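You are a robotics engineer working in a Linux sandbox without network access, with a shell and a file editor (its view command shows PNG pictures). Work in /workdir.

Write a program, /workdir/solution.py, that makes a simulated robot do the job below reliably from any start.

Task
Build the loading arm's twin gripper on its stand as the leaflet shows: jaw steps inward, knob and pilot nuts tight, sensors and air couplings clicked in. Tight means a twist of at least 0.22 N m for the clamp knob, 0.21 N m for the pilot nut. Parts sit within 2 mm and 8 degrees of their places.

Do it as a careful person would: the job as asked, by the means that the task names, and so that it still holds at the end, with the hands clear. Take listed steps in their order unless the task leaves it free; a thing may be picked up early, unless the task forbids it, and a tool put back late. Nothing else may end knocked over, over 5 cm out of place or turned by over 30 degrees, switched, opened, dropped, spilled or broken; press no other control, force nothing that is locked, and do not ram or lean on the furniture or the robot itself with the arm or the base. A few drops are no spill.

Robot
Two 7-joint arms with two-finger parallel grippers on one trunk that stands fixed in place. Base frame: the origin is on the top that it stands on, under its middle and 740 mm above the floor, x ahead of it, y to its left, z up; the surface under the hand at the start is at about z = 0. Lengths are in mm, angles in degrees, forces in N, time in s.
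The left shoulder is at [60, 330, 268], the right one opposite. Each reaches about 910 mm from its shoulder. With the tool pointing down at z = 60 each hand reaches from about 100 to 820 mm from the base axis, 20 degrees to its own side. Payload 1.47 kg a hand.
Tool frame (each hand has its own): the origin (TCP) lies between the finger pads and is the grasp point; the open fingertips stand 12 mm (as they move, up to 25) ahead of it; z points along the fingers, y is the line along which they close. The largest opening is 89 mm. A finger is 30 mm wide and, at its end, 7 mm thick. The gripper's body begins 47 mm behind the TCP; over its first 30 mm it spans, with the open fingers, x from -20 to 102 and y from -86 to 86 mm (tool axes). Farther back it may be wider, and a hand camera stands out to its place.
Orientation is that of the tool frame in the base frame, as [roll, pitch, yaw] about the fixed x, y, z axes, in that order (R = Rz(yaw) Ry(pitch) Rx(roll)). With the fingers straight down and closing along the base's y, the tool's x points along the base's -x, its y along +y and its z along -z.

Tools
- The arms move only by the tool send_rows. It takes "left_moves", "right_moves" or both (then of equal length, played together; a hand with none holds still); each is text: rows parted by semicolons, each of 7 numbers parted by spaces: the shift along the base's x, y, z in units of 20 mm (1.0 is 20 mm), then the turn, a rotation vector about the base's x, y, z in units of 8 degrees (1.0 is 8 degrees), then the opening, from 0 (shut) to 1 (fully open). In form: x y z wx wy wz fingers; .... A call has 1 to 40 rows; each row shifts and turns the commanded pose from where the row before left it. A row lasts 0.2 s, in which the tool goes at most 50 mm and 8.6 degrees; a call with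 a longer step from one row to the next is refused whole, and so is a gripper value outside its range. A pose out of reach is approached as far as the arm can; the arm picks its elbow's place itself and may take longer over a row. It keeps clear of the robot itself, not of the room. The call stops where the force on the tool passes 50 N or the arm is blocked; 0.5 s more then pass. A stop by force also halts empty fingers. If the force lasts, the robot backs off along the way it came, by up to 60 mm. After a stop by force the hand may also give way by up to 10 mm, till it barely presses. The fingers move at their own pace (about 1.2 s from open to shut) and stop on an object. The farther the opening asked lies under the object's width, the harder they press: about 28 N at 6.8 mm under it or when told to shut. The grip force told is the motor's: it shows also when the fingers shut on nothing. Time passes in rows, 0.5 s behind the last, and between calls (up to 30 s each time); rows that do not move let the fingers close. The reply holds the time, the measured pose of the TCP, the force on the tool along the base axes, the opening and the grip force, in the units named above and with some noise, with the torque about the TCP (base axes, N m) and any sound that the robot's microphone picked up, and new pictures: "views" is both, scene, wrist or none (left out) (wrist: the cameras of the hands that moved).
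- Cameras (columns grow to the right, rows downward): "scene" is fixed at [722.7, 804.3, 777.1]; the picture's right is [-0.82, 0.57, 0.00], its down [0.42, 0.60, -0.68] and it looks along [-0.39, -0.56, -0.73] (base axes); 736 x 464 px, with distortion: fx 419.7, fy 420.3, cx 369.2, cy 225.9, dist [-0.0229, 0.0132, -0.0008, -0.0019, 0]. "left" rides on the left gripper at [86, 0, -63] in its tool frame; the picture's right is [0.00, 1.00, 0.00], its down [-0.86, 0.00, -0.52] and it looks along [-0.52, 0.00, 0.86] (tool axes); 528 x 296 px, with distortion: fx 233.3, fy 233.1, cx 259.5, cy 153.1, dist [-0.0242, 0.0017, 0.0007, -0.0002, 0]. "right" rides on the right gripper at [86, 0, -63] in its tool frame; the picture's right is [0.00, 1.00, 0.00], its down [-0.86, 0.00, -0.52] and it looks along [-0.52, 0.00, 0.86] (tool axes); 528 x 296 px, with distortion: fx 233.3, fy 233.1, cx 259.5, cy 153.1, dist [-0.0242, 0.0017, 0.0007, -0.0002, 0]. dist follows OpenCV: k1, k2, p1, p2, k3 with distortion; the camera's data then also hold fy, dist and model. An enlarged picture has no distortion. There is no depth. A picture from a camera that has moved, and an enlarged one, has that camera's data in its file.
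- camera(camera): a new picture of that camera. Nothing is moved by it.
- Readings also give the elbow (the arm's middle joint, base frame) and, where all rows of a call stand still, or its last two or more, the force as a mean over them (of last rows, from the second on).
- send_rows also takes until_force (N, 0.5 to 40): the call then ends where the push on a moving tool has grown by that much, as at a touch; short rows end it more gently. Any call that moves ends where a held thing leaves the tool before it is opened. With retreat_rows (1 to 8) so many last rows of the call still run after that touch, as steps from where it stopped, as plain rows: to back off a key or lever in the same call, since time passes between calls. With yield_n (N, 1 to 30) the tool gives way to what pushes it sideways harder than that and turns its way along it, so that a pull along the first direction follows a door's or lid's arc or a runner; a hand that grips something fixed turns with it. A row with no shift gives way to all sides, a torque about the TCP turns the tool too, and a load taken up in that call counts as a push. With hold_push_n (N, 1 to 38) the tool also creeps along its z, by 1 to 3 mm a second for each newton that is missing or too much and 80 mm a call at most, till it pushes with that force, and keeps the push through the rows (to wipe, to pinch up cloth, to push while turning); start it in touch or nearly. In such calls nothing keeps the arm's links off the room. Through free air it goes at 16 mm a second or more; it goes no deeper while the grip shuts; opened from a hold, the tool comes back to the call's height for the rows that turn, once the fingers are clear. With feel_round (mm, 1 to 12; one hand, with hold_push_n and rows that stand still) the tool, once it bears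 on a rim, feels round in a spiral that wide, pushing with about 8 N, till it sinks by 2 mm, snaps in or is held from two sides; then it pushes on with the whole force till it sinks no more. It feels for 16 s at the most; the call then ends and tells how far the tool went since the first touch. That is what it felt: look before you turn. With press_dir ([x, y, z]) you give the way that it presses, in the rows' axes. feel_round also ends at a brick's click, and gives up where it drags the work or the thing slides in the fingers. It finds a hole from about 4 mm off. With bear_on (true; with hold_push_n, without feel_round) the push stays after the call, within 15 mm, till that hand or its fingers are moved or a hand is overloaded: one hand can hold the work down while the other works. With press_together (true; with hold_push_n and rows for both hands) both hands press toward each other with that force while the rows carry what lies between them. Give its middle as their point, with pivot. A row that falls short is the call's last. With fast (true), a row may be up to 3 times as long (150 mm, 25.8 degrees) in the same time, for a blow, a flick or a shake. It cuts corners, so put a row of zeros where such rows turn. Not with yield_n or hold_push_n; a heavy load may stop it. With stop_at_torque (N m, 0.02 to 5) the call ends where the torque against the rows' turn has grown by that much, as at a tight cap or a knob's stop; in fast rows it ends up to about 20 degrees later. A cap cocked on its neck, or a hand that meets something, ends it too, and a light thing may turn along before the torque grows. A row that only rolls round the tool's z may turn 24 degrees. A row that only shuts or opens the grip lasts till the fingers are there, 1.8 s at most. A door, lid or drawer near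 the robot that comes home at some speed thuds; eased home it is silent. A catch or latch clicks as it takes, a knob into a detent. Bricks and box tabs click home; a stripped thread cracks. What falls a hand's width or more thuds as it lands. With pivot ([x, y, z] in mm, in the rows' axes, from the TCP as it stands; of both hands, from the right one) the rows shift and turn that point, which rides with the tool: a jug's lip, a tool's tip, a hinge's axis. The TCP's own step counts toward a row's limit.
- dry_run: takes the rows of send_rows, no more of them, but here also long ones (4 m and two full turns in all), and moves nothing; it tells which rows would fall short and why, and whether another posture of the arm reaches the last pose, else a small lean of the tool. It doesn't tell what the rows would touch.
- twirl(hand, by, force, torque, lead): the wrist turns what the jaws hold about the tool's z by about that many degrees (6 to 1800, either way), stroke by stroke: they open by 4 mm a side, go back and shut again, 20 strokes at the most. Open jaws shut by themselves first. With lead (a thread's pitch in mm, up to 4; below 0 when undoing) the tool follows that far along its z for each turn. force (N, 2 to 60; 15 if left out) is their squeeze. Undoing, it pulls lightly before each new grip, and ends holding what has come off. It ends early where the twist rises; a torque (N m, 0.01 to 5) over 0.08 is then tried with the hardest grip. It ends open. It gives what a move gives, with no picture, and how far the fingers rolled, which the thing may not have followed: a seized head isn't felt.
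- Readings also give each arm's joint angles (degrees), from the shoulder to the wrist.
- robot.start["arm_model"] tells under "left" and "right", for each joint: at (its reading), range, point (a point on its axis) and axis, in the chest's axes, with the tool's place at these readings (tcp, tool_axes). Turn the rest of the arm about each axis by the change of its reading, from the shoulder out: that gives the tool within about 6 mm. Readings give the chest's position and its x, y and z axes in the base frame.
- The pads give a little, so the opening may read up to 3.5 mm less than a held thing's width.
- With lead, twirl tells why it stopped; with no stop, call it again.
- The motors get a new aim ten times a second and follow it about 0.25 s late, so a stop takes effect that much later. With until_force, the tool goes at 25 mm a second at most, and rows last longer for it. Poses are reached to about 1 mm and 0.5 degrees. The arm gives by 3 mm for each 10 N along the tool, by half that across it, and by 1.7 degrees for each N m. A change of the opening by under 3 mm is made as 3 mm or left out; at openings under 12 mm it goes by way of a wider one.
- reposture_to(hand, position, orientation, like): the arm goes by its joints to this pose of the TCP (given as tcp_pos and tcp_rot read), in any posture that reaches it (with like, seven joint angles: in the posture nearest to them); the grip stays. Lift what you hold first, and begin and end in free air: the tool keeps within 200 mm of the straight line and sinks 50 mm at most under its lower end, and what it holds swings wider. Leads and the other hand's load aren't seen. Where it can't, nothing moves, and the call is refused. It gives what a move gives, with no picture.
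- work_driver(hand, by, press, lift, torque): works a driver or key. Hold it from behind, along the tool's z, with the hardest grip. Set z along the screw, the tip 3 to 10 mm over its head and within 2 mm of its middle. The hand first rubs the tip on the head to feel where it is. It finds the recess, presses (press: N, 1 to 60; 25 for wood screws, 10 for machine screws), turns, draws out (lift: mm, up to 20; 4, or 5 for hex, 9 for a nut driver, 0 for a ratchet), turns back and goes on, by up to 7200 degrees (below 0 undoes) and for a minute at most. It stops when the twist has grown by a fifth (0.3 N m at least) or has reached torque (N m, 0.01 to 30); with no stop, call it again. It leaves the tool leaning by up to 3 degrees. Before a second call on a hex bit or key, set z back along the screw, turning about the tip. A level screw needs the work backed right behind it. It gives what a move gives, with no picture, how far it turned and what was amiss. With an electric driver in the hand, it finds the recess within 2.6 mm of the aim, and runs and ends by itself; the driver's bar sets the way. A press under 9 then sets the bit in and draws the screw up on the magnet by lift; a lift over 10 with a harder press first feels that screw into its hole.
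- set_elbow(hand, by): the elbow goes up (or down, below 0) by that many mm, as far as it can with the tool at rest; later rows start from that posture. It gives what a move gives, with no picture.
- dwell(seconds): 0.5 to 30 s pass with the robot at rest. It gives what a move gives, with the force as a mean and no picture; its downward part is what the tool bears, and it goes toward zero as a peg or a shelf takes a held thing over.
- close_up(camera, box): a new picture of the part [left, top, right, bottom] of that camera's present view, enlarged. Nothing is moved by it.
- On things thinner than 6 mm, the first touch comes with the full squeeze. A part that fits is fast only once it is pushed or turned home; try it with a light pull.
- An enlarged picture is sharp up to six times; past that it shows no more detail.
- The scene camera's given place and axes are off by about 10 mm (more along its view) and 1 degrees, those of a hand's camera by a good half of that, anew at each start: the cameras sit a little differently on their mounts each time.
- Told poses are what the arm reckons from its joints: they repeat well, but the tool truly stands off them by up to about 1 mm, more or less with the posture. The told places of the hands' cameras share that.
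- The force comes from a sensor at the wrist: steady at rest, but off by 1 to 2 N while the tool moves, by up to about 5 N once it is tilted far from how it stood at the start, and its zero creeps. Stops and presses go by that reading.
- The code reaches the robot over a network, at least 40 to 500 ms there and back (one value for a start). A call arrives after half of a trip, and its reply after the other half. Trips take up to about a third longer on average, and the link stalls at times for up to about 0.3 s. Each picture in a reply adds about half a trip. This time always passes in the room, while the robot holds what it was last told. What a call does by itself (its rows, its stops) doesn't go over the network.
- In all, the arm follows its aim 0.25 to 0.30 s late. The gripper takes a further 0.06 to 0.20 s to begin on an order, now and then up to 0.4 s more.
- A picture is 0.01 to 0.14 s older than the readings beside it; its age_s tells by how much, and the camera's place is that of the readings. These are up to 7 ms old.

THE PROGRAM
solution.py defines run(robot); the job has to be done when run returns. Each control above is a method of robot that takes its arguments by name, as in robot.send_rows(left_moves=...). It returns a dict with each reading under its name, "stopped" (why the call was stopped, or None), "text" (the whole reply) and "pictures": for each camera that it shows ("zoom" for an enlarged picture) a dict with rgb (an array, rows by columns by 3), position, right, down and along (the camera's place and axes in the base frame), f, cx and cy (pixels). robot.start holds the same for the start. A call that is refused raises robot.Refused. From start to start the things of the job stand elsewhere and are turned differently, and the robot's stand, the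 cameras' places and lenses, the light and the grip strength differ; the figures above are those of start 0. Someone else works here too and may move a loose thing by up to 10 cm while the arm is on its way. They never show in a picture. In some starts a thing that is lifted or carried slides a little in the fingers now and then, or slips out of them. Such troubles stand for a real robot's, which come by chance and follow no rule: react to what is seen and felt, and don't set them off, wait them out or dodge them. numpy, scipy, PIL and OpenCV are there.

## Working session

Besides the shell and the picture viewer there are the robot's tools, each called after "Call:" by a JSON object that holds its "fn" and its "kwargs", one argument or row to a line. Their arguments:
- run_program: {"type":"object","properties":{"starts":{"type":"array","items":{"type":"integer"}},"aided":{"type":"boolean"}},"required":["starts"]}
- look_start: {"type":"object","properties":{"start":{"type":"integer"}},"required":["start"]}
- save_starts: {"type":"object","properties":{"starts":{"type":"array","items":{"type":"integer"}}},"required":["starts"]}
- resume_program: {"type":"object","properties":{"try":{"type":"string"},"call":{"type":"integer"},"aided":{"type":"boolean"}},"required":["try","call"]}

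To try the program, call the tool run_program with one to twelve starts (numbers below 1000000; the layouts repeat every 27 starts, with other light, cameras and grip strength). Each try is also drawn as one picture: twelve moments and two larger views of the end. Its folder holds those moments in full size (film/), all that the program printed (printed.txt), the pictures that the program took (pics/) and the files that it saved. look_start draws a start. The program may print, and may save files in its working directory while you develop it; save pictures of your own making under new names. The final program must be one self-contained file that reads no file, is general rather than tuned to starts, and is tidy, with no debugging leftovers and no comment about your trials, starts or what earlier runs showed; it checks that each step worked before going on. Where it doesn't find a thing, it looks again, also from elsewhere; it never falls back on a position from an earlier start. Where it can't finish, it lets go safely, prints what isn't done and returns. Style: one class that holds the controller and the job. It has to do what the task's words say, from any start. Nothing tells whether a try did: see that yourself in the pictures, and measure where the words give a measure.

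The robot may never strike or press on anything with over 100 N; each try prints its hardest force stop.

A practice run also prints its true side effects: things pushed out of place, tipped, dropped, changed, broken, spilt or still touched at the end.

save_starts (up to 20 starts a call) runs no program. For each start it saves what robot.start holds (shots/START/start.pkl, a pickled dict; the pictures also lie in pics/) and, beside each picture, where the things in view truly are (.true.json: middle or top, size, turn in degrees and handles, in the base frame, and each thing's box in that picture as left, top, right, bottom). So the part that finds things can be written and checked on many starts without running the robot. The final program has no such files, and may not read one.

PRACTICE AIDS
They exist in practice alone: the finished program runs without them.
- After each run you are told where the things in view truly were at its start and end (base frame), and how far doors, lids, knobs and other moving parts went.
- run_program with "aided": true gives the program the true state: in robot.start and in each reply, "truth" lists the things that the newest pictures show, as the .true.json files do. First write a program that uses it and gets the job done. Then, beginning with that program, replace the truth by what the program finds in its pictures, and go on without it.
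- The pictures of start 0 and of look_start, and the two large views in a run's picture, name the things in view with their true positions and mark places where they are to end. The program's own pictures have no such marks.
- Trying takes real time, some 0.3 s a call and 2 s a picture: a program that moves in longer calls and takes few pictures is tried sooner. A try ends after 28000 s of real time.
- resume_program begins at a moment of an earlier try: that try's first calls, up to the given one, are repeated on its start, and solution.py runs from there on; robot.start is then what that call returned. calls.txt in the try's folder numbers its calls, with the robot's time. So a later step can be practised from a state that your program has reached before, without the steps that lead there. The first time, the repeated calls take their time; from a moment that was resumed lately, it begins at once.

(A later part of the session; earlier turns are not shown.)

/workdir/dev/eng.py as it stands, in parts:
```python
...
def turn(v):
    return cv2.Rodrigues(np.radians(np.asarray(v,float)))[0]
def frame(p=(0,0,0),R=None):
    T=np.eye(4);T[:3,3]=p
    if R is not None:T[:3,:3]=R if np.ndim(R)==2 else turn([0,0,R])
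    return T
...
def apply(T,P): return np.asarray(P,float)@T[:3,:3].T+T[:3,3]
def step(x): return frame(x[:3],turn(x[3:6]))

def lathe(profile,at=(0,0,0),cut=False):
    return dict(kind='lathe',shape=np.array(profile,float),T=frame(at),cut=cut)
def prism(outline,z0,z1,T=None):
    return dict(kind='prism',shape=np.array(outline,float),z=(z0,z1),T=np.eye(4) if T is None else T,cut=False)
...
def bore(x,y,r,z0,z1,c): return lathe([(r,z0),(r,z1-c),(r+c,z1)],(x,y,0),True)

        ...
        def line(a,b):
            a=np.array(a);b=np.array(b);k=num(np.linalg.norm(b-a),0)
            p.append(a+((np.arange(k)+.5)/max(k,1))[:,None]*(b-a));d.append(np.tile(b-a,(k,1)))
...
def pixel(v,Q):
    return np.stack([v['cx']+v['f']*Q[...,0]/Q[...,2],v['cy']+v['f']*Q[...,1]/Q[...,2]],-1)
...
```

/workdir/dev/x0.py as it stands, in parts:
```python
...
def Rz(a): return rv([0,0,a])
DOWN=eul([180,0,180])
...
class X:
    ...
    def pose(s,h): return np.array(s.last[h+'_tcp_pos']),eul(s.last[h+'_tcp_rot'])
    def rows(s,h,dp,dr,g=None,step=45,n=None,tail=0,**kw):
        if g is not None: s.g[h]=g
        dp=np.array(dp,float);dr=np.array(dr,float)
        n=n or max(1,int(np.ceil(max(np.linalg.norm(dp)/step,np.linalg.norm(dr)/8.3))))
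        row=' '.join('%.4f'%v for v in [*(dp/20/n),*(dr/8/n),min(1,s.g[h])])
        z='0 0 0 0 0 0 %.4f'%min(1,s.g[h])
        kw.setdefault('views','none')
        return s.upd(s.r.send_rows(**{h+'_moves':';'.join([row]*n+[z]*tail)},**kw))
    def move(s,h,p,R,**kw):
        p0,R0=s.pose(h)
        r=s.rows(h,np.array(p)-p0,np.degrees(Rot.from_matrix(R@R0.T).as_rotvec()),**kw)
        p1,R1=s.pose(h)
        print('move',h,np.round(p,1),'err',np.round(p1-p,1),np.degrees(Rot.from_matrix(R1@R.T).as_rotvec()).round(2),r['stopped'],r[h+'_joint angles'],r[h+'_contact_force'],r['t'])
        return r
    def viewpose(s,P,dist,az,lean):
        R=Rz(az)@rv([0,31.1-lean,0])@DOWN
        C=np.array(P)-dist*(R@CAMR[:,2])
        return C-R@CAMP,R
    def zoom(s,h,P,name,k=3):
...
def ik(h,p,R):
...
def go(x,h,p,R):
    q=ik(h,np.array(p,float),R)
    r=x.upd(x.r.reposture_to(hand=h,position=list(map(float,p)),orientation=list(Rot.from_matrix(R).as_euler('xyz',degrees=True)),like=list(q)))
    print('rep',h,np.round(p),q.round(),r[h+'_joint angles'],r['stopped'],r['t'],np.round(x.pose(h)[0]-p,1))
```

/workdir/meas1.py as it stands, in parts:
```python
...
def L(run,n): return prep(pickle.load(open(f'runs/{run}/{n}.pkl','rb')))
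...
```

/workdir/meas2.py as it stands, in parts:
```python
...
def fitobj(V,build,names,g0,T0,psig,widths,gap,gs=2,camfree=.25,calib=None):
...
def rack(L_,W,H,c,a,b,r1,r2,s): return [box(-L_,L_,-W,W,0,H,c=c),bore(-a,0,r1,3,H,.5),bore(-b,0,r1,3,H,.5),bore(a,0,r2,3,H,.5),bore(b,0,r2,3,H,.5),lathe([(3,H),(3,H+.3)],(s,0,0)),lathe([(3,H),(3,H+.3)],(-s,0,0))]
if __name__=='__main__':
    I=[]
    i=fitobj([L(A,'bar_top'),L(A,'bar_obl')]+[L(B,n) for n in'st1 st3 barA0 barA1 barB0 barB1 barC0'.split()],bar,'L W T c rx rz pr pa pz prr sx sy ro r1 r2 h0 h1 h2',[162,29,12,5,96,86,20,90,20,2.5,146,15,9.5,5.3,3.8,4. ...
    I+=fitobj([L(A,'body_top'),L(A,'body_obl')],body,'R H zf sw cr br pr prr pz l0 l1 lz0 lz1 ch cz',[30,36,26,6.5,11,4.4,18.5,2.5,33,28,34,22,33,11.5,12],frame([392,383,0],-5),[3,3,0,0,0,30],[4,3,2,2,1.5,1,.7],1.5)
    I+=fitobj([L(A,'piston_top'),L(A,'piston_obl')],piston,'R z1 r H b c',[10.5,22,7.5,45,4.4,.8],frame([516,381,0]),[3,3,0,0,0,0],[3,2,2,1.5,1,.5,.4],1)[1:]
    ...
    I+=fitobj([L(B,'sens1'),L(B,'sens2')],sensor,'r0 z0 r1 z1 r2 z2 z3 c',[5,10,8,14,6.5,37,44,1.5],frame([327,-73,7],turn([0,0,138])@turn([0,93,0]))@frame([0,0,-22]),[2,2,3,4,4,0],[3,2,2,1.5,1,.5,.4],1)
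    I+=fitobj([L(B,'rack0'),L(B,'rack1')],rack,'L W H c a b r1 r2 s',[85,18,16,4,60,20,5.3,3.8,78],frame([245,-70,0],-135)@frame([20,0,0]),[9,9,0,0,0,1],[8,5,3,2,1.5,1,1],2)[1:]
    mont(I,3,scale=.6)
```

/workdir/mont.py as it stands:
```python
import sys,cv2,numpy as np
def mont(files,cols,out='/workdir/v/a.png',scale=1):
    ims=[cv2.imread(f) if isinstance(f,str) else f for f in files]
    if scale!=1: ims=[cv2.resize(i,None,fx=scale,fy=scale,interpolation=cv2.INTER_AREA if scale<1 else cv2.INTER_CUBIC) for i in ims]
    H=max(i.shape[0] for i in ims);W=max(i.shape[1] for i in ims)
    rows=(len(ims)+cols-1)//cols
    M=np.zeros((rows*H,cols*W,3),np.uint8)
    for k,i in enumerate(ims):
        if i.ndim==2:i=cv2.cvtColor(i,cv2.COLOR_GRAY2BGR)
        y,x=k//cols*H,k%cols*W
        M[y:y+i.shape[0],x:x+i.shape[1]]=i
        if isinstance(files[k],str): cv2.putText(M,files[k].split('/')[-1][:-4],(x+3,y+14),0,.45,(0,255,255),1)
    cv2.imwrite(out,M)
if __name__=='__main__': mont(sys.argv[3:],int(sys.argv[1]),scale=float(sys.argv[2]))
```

View /workdir/v/a.png

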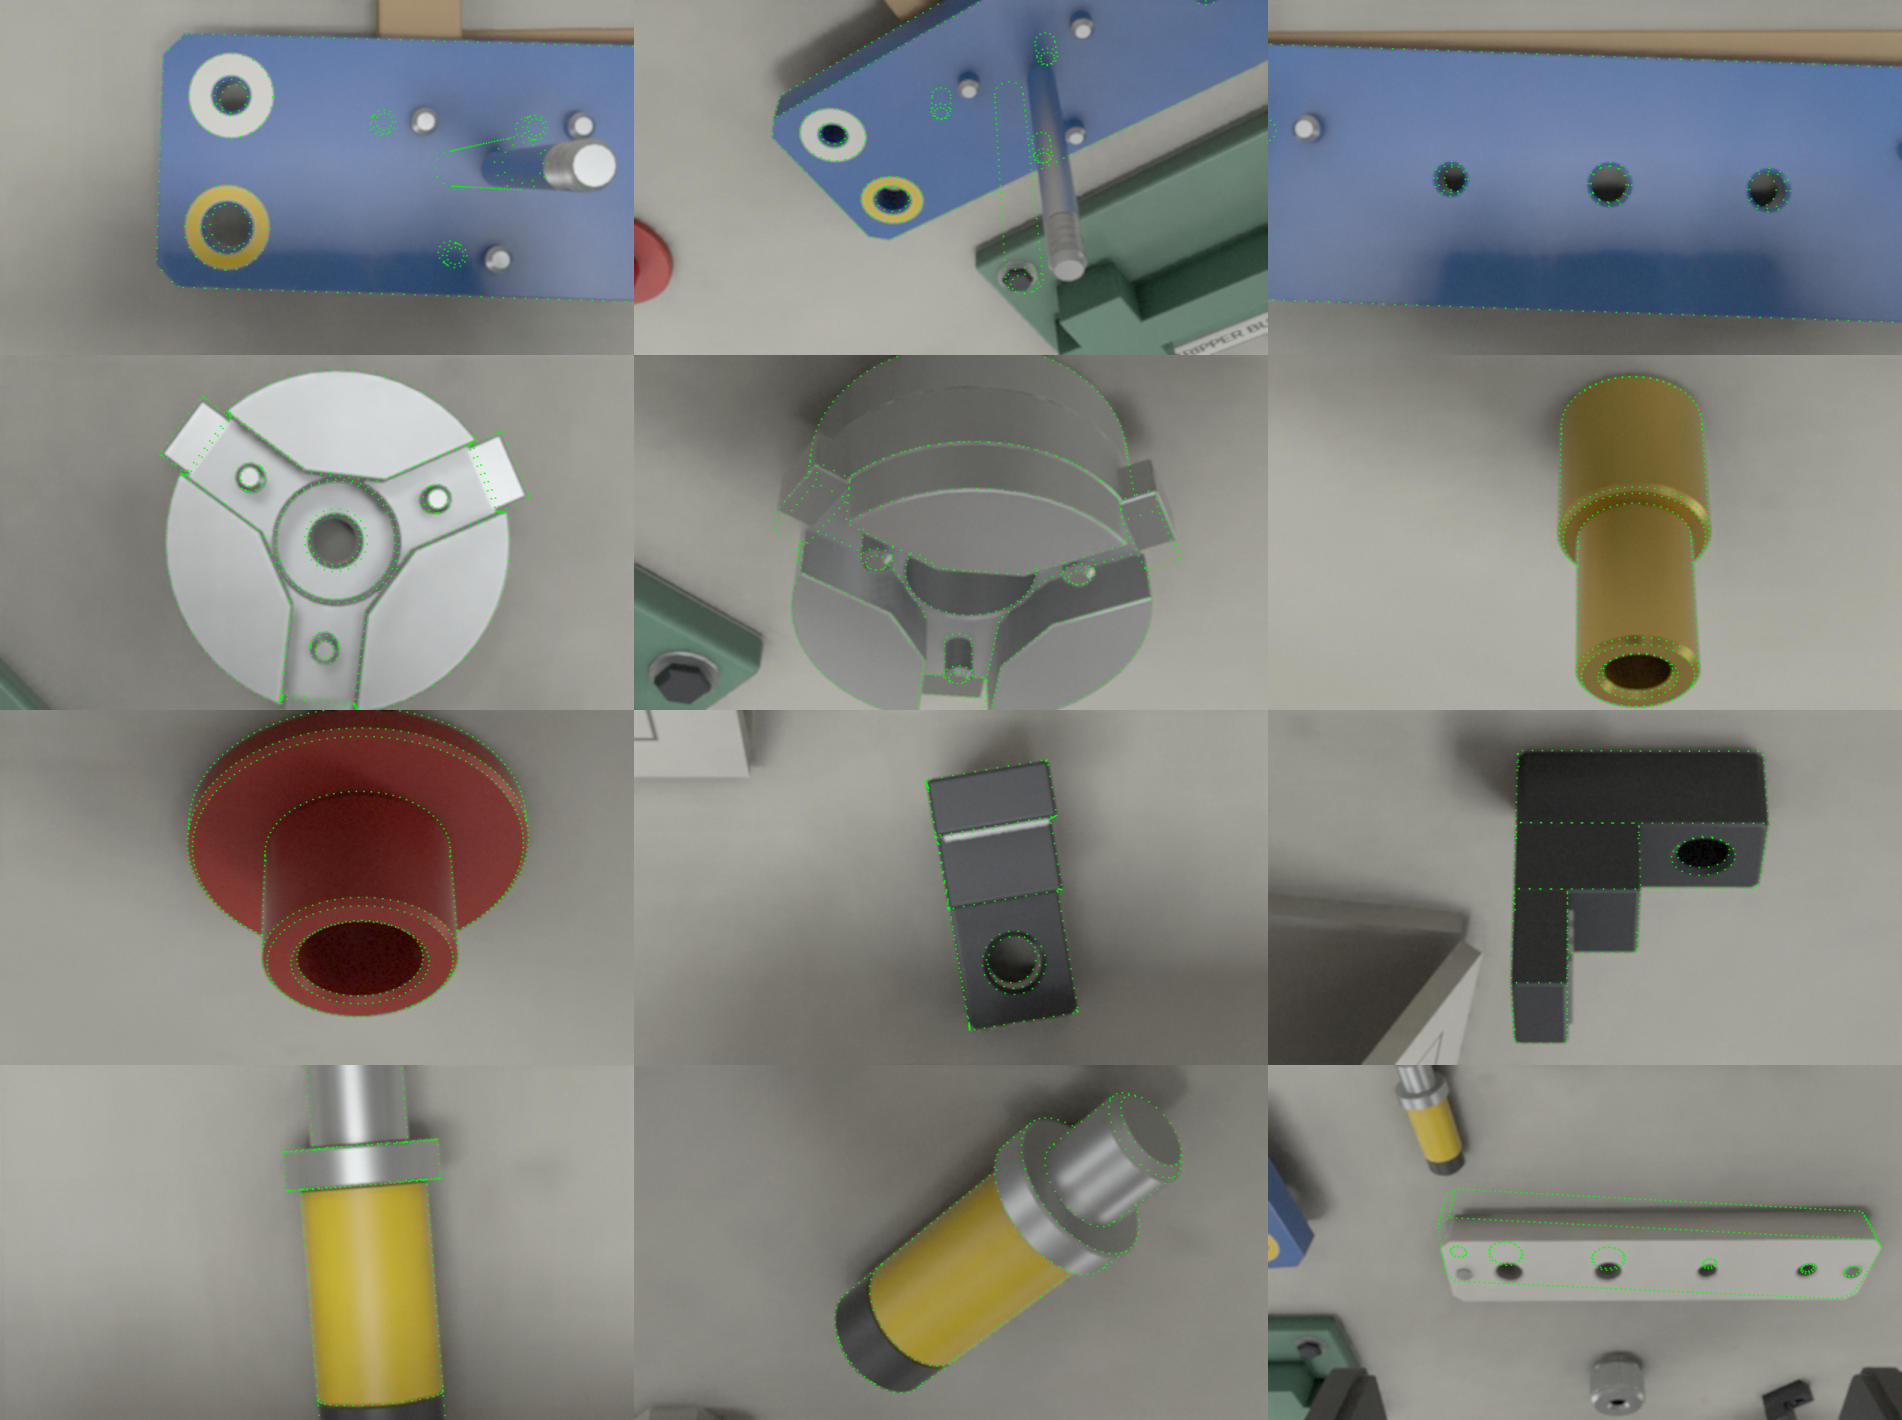

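```bash
cd /workdir; cat dev/x0.py > solution.py; cat >> solution.py <<'E'
def run(robot):
    x=X(robot)
    def see(h,name,P,dist,az,lean,k):
        p,R=x.viewpose(P,dist,az,lean)
        q=ik(h,p,R)
        if q is None or abs(q[6])>160: print('SKIP',name,q); return
        if abs(q[6]-x.last[h+'_joint angles'][6])>150:
            go(x,h,p+[0,0,100],R)
        r=x.move(h,p,R,tail=2);print('   ',name,q.round())
        if np.linalg.norm(x.pose(h)[0]-p)>3: print(r['text'])
        return x.zoom(h,P,name,k)
    go(x,'right',[330,-330,330],Rz(180)@DOWN)
    go(x,'left',[330,250,330],Rz(150)@DOWN)
    x.move('left',[330,170,170],Rz(180)@DOWN)
    x.move('right',[330,-220,250],Rz(270)@DOWN)
    def side(name,k,P):
        x.zoom('right',P,name,k)
    p,R=x.viewpose([330,170,230],420,90,90)
    print(p,ik('right',p,R))
    go(x,'right',p,R)
    side('gA',1.3,[330,170,260])
    x.move('left',[330,170,170],Rz(90)@DOWN)
    side('gB',1.3,[330,170,260])
    side('gB1',2.4,[330,170,205])
    for g in(.7,.4,.15):
        x.rows('left',[0,0,0],[0,0,0],g=g,tail=2); print(x.last['left_width'])
        side('gB%d'%(g*100),2.4,[330,170,205])
    x.move('left',[330,170,170],Rz(180)@DOWN)
    side('gA1',2.4,[330,170,205])
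    x.rows('left',[0,0,0],[0,0,0],g=1,tail=2)
    go(x,'right',[330,-400,330],Rz(180)@DOWN)
    see('left','coup0',[222,128,8],190,135,40,5)
    see('left','coup1',[222,128,8],190,90,35,5)
    see('left','nut0',[180,0,11],190,110,15,5)
    see('left','nut1',[180,0,11],190,80,50,5)
    see('left','body0',[392,383,18],190,130,55,3.3)
    see('left','body1',[392,383,18],190,200,55,3.3)
    x.move('left',[330,200,250],Rz(135)@DOWN)
    see('left','leaf0',[520,40,60],400,50,45,1)
    see('left','leaf1',[520,40,60],400,215,45,1)
    x.move('left',[330,200,250],Rz(135)@DOWN)
    x.move('right',[300,-400,330],Rz(180)@DOWN)
    see('left','knob1',[100,-204,16],250,60,45,6)
    x.move('left',[330,200,250],Rz(135)@DOWN)
E
```

```text
(no output)
```

Call:
{"fn": "run_program", "kwargs": {
  "starts": [0]
}}

```text
start 0: the program ran to its end; ended at 80 s after 39 calls; force stops 0; side effects: none; picture: runs/005_start0/film.png
truly, at the start (base frame, mm): carrier bar middle [445.0, 119.0, 55.0], turned 43.0 degrees; gripper body middle [392.0, 383.0, 18.0], turned 23.0 degrees; wedge piston middle [705.0, 358.0, 23.0], turned -174.0 degrees; jaw cover middle [640.0, 296.0, 12.0], turned 132.0 degrees; stepped jaw middle [241.0, 255.0, 15.0], turned -127.0 degrees; stepped jaw middle [366.0, -135.0, 15.0], turned -35.0 degrees; stepped jaw middle [323.0, -251.0, 15.0], turned -180.0 degrees; gripper body middle [318.0, 303.0, 18.0], turned -87.0 degrees; wedge piston middle [516.0, 381.0, 23.0], turned 125.0 degrees; jaw cover middle [583.0, 548.0, 12.0], turned 61.0 degrees; stepped jaw middle [77.0, -57.0, 15.0], turned 92.0 degrees; stepped jaw middle [197.0, 216.0, 15.0], turned 92.0 degrees; stepped jaw middle [314.0, -170.0, 15.0], turned -127.0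 degrees; clamp knob middle [100.0, -204.0, 16.0], turned 79.0 degrees; pilot nut middle [24.0, -175.0, 11.0], turned -10.0 degrees; jaw sensor middle [327.0, -73.0, 7.0], turned -145.0 degrees
truly, at the end (base frame, mm): carrier bar middle [445.0, 119.0, 55.0], turned 43.0 degrees; gripper body middle [392.0, 383.0, 18.0], turned 23.0 degrees; wedge piston middle [705.0, 358.0, 23.0], turned -174.0 degrees; jaw cover middle [640.0, 296.0, 12.0], turned 132.0 degrees; stepped jaw middle [241.0, 255.0, 15.0], turned -127.0 degrees; stepped jaw middle [366.0, -135.0, 15.0], turned -35.0 degrees; stepped jaw middle [323.0, -251.0, 15.0], turned -180.0 degrees; gripper body middle [318.0, 303.0, 18.0], turned -87.0 degrees; wedge piston middle [516.0, 381.0, 23.0], turned 125.0 degrees; jaw cover middle [583.0, 548.0, 12.0], turned 61.0 degrees; stepped jaw middle [77.0, -57.0, 15.0], turned 92.0 degrees; stepped jaw middle [197.0, 216.0, 15.0], turned 92.0 degrees; stepped jaw middle [314.0, -170.0, 15.0], turned -127.0 degrees; clamp knob middle [100.0, -204.0, 16.0], turned 79.0 degrees; pilot nut middle [24.0, -175.0, 11.0], turned -10.0 degrees; jaw sensor middle [327.0, -73.0, 7.0], turned -145.0 degrees
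 -25.7, 26.7, 166.8, 27.5, 22.4, -18.9] [0.0, -0.7, -0.4] 48.8
    nut0 [ 70. -24.   0. 168.  -0.  20.   0.]
move left [172.4 -43.2 101.3] err [ 0.1 -0.4  0.2] [-0.2   0.03  0.  ] None [40.1, 10.9, 38.0, 127.0, -15.1, 63.0, -12.4] [-0.1, 0.9, -0.2] 52.1
    nut1 [ 77.   9.   0. 127.  -8.  62. -18.]
move left [425.1 343.5 104.1] err [ 0.1  0.1 -0.2] [ 0.25 -0.15 -0.02] None [3.2, 4.4, 3.7, 133.1, -18.9, 61.7, -31.1] [0.2, 0.9, -0.7] 56.4
    body0 [  7.   4.   0. 133. -18.  62. -32.]
move left [440.4 400.6 104.1] err [ 0.7 -0.  -0.2] [ 0.14  0.16 -0.18] None [-6.0, 13.1, -6.5, 120.9, 4.5, 70.0, 4.8] [0.4, 0.1, -0.6] 60.3
    body1 [-12.  13.   0. 121.   3.  70.   6.]
move left [330 200 250] err [ 0.4 -0.2 -0.5] [-0.07 -0.07 -0.2 ] None [15.6, -35.3, 8.4, 144.5, 5.2, 70.6, -24.5] [0.0, -0.1, -0.3] 63.8
move left [ 401.5 -101.2  302.2] err [ 0.  -1.  -0.2] [0.2  0.08 0.15] None [36.0, 19.8, 27.1, 81.4, -21.8, 86.9, -65.4] [-0.2, 0.4, -0.3] 67.4
    leaf0 [ 57.  18.   0.  82. -13.  84. -71.]
SKIP leaf1 None
move left [330 200 250] err [ 0.4  0.7 -0.1] [-0.14 -0.14  0.2 ] None [15.1, -35.5, 8.6, 144.6, 5.4, 70.6, -24.4] [0.2, 0.0, -0.1] 71.4
move right [ 300 -400  330] err [ 0.5 -0.7 -0.7] [0.  0.1 0. ] None [-14.2, -45.1, -1.4, 137.3, -1.0, 87.9, -15.1] [0.1, -0.2, 0.2] 72.6
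move left [  60.9 -271.8  152.2] err [ 92.9 163.9  34.9] [-5.   -0.86 25.92] None [36.8, 6.7, 44.7, 116.7, -9.6, 67.6, -7.8] [0.0, 0.6, -0.2] 75.6
    knob1 [ 92.  41.   0.  69.  -6.  82. -26.]
t: 75.6
left_tcp_pos: [153.8, -107.9, 187.1]
left_tcp_rot: [-177.7, 9.4, -93.6]
left_contact_force: [0.0, 0.6, -0.2]
left_torque: [-0.1, 0.0, 0.0]
left_width: 88.8
left_grasp_force: 0.1
left_joint angles: [36.8, 6.7, 44.7, 116.7, -9.6, 67.6, -7.8]
left_elbow: [94.9, 258.1, 555.0]
left hand out of reach, approached as far as the arm can: row 9 (row 9: the arm would meet the other arm; short by 21.0 mm and 3.0 degrees)
right_tcp_pos: [300.5, -400.6, 329.3]
right_tcp_rot: [-180.0, 0.3, 0.0]
right_contact_force: [0.0, -0.2, -0.1]
right_torque: [0.04, 0.01, 0.02]
right_width: 88.8
right_grasp_force: 0.1
right_joint angles: [-14.2, -44.9, -1.4, 137.2, -1.0, 88.0, -15.1]
right_elbow: [-105.0, -290.1, 513.0]
left joints allow a turn about the tool's z of: [0.0, -180.0]
chest position: [-0.0, 0.0, 268.1]
chest axes: [[1.0, -0.0001, 0.0], [0.0001, 1.0, 0.0], [0.0, 0.0, 1.0]]
move left [330 200 250] err [ 0.2  0.5 -0.3] [-0.35  0.21 -0.2 ] None [14.8, -35.4, 8.7, 144.5, 5.8, 70.7, -25.2] [0.1, 0.1, -0.1] 79.3
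```

```bash
cd /workdir/runs/005_start0; head -22 printed.txt | cut -c1-170; python3 ../../mont.py 3 1.1 gA.png gB.png gA1.png gB1.png gB70.png gB15.png coup?.png nut?.png body?.png leaf0.png knob1.png
```

```text
rep right [ 330 -330  330] [  0. -41.   0. 135.  -0.  86.   0.] [-0.2, -41.3, 0.1, 135.2, 0.1, 85.9, -0.2] None 3.7 [-0.5 -0.2 -0.1]
rep left [330 250 330] [ 17. -39.   0. 134.   0.  85. -13.] [15.6, -38.7, 0.5, 133.6, 0.6, 85.1, -14.0] None 8.0 [-0.1  0.2  0.4]
move left [330 170 170] err [-0.6 -0.5 -0.8] [ 0.3  0.3 -0.1] None [12.8, -27.8, 17.5, 152.1, 9.7, 55.3, 22.7] [0.3, 0.0, -0.2] 9.9
move right [ 330 -220  250] err [ 0.4 -0.1 -0.8] [-0.2 -0.1 -0.2] None [28.5, -37.0, -5.1, 145.8, -3.5, 71.1, -64.3] [0.1, 0.0, 0.0] 13.1
[ 330.         -151.63324671  270.87160002] [ -4.08924143 -36.31404682   0.         156.6121257   60.82796506
  78.00244486  61.69715712]
rep right [ 330. -152.  271.] [ -4. -36.   0. 157.  61.  78.  62.] [-3.5, -36.3, -0.6, 156.7, 60.6, 77.7, 62.1] None 16.9 [-0.1 -0.3 -0.4]
move left [330 170 170] err [ 1.5 -0.3  0.8] [-0.1 -0.3  0. ] None [29.6, -26.9, 1.0, 152.4, 0.4, 54.2, -59.8] [-0.2, 0.0, -0.1] 20.9
62.0
36.0
12.8
move left [330 170 170] err [0.3 0.  0.6] [ 0.1  0.1 -0.2] None [12.9, -28.0, 17.2, 152.1, 9.6, 55.3, 22.4] [0.0, 0.0, -0.2] 33.9
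rep right [ 330 -400  330] [-15. -39.   0. 134.  -0.  85. -15.] [-13.8, -39.3, -0.4, 134.2, -0.4, 85.3, -14.5] None 39.9 [-1.  -0.1 -0.7]
move left [241.4 108.6 104.5] err [-0.7  0.3 -0.1] [-0.42 -0.    0.15] None [28.3, -19.0, 22.4, 155.7, 10.4, 51.2, -3.0] [0.0, 0.5, -0.1] 42.5
    coup0 [ 50. -17.   0. 155.   1.  51.   4.]
move left [222.  109.  106.6] err [ 0.4 -0.5  0.9] [ 0.2  -0.2  -0.21] None [38.8, -26.4, 17.9, 162.2, 7.3, 46.6, -40.7] [-0.1, 0.1, -0.4] 45.9
    coup1 [ 55. -25.   0. 162.  -3.  46. -33.]
move left [174.6  14.9 110.1] err [-0.4  0.7 -0.5] [-0.13  0.36  0.19] None [49.2, -25.7, 26.7, 166.8, 27.5, 22.4, -18.9] [0.0, -0.7, -0.4] 48.8
    nut0 [ 70. -24.   0. 168.  -0.  20.   0.]
move left [172.4 -43.2 101.3] err [ 0.1 -0.4  0.2] [-0.2   0.03  0.  ] None [40.1, 10.9, 38.0, 127.0, -15.1, 63.0, -12.4] [-0.1, 0.9, -0.2] 52.1
    nut1 [ 77.   9.   0. 127.  -8.  62. -18.]
move left [425.1 343.5 104.1] err [ 0.1  0.1 -0.2] [ 0.25 -0.15 -0.02] None [3.2, 4.4, 3.7, 133.1, -18.9, 61.7, -31.1] [0.2, 0.9, -0.7] 56.4
```

View /workdir/v/a.png

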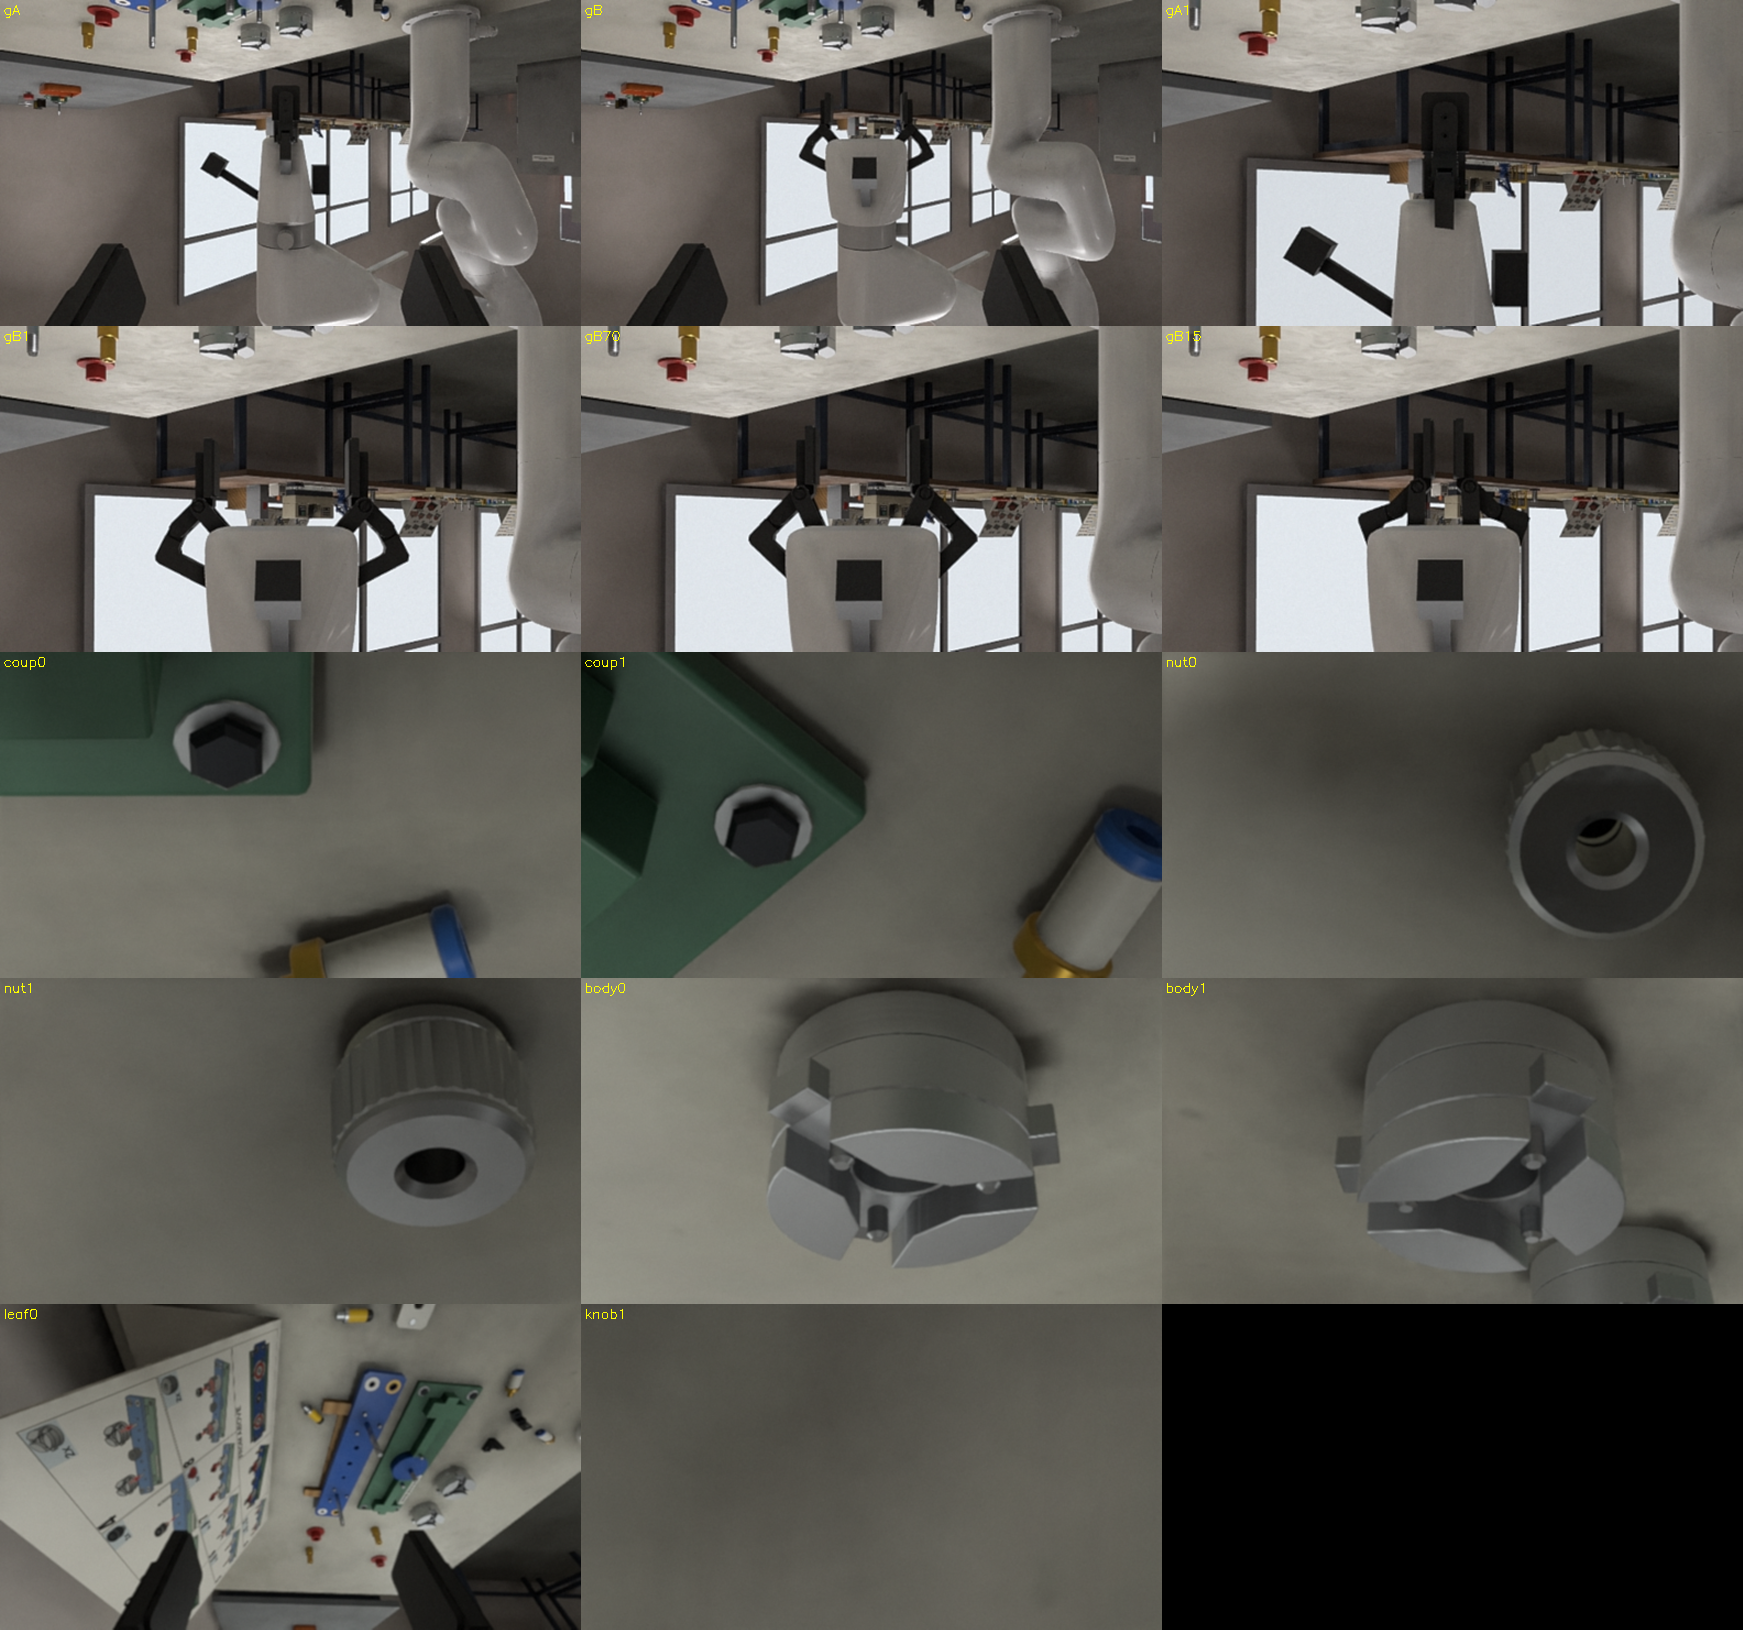

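```bash
cd /workdir; cat > meas3.py <<'E'
from meas2 import *
C='005_start0'
def grid(v,O,a,b,ra,rb,sc,calib=np.zeros(6),gs=10,gam=.5):
    U,W=np.meshgrid(np.arange(ra[0],ra[1],1/sc),np.arange(rb[0],rb[1],1/sc))
    P=np.array(O)+U[...,None]*np.array(a)+W[...,None]*np.array(b)
    m=pixel(v,apply(inv(v['cam']@step(calib)),P)).astype(np.float32)
    im=cv2.remap((255*(v['rgb'][:,:,::-1]/255.)**gam).astype(np.uint8),m[...,0],m[...,1],cv2.INTER_CUBIC);o=im.copy()
    for u in range(int(np.ceil(ra[0]/gs))*gs,ra[1],gs):
        x=int((u-ra[0])*sc);cv2.line(im,(x,0),(x,5000),(0,255,255) if u%(5*gs)==0 else (0,200,0),1)
    for w in range(int(np.ceil(rb[0]/gs))*gs,rb[1],gs):
        y=int((w-rb[0])*sc);cv2.line(im,(0,y),(5000,y),(0,255,255) if w%(5*gs)==0 else (0,200,0),1)
    im=cv2.addWeighted(im,.35,o,.65,0)
    for u in range(int(np.ceil(ra[0]/gs/5))*gs*5,ra[1],gs*5): cv2.putText(im,str(u),(int((u-ra[0])*sc),12),0,.45,(0,0,255),1)
    for w in range(int(np.ceil(rb[0]/gs/5))*gs*5,rb[1],gs*5): cv2.putText(im,str(w),(0,int((w-rb[0])*sc)),0,.45,(0,0,255),1)
    return im
if __name__=='__main__':
    O=[330,170,170]
    I=[grid(L(C,'gA'),O,[1,0,0],[0,0,-1],(-150,120),(-240,40),2.2)]+[grid(L(C,n),O,[1,0,0],[0,0,-1],(-95,110),(-130,35),3) for n in('gA1','gB1','gB70','gB40','gB15')]
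    mont(I,3)
    def body(R,H,zf,sw,cr,br,pr,prr,pz,l0,l1,lz0,ch,cz,lw):
        m=[lathe([(R,0),(R,cz),(R,zf)])]
        a0=np.arcsin((sw)/R)
        for k in range(3):
            T=frame(R=120*k);arc=[(R*np.cos(a),R*np.sin(a)) for a in np.linspace(a0,2*np.pi/3-a0,14)]
            p=np.array([ch,sw]);q=turn([0,0,120])[:2,:2]@[ch,-sw]
            m+=[prism(arc+[q,p],zf,H,T),pin(*(turn([0,0,120*k])[:2,0]*pr),prr,zf,pz,.8),box(l0,l1,-lw,lw,lz0,zf,T)]
        return m+[lathe([(cr,cz),(cr,zf)],cut=True),bore(0,0,br,0,cz,.6)]
    I=fitobj([L(A,'body_top'),L(A,'body_obl'),L(C,'body0'),L(C,'body1')],body,'R H zf sw cr br pr prr pz l0 l1 lz0 ch cz lw',[29,35.5,25,6.5,11,4.3,18.5,2.5,33,27,35,16,11.5,11,6],frame([392.9,381.5,0],-6.6),[3,3,0,0,0,3],[2,2,2,1.5,1.5,1,.7],1.5)[2:]
    i=fitobj([L(A,'bar_top'),L(A,'bar_obl')]+[L(B,n) for n in'st1 st3 barA0 barA1 barB0 barB1 barC0'.split()],bar,'L W T c rx rz pr pa pz prr sx sy ro r1 r2 h0 h1 h2',[162,29,12,5,85,86,20,90,18,2.5,146,15,9.5,5.3,3.8,4.4,4.3,3.3],frame([445,119,12],43),[3,3,1,.3,.3,2],[5,4,3,3,2,1.5,1,.7],2.5);I+=[i[5]]
    I+=fitobj([L(B,'rack0'),L(B,'rack1')],rack,'L W H c a b r1 r2 s',[85,18,16,4,60,20,5.3,3.8,78],frame([245,-70,0],-135)@frame([22,-7,0]),[9,9,0,0,0,1],[8,5,3,2,1.5,1,1],2)[1:]
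    def nut(R,H,c,b,cb): return [lathe([(R-c,0),(R,c),(R,H-c),(R-c,H)]),bore(0,0,b,0,H,cb)]
    I+=fitobj([L(C,'nut0'),L(C,'nut1')],nut,'R H c b cb',[14,22,1.3,4.3,1.3],frame([156,-8,0]),[5,5,0,0,0,0],[6,4,2,1.5,1,.5,.4],1)
    mont(I,3,'v/b.png',.6)
E
python3 meas3.py
```

```text
[(0.7, 0.78), (0.6, 0.65), (0.64, 0.61), (0.58, 0.7)]
[-0.1  -0.12  0.    0.    0.    0.12] {'R': 28.99, 'H': 35.28, 'zf': 25.11, 'sw': 6.52, 'cr': 11.04, 'br': 5.13, 'pr': 18.55, 'prr': 2.43, 'pz': 33.44, 'l0': 27.49, 'l1': 33.9, 'lz0': 17.58, 'ch': 11.51, 'cz': 11.89, 'lw': 5.79} 0.19
[(0.86, 0.39), (0.87, 0.38), (0.84, 0.38), (0.73, 0.46), (0.77, 0.44), (0.85, 0.38), (0.76, 0.3), (0.85, 0.37), (0.78, 0.35)]
[ 1.09  1.57 -0.17  0.18  0.06 -0.05] {'L': 161.78, 'W': 28.91, 'T': 11.79, 'c': 4.99, 'rx': 84.93, 'rz': 85.64, 'pr': 20.05, 'pa': 90.04, 'pz': 17.3, 'prr': 2.67, 'sx': 146.03, 'sy': 15.02, 'ro': 9.6, 'r1': 5.25, 'r2': 3.75, 'h0': 4.28, 'h1': 4.2, 'h2': 3.18} 0.33
[(0.92, 0.2), (0.8, 0.19)]
[ 0.65 -1.64  0.    0.    0.    0.11] {'L': 85.06, 'W': 18.08, 'H': 15.39, 'c': 4.07, 'a': 60.01, 'b': 19.99, 'r1': 5.21, 'r2': 3.63, 's': 78.38} 0.14
[(0.12, 1.34), (0.11, 1.15)]
[0.19 0.4  0.   0.   0.   0.  ] {'R': 13.35, 'H': 21.45, 'c': 0.84, 'b': 4.55, 'cb': 0.76} 0.04
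```

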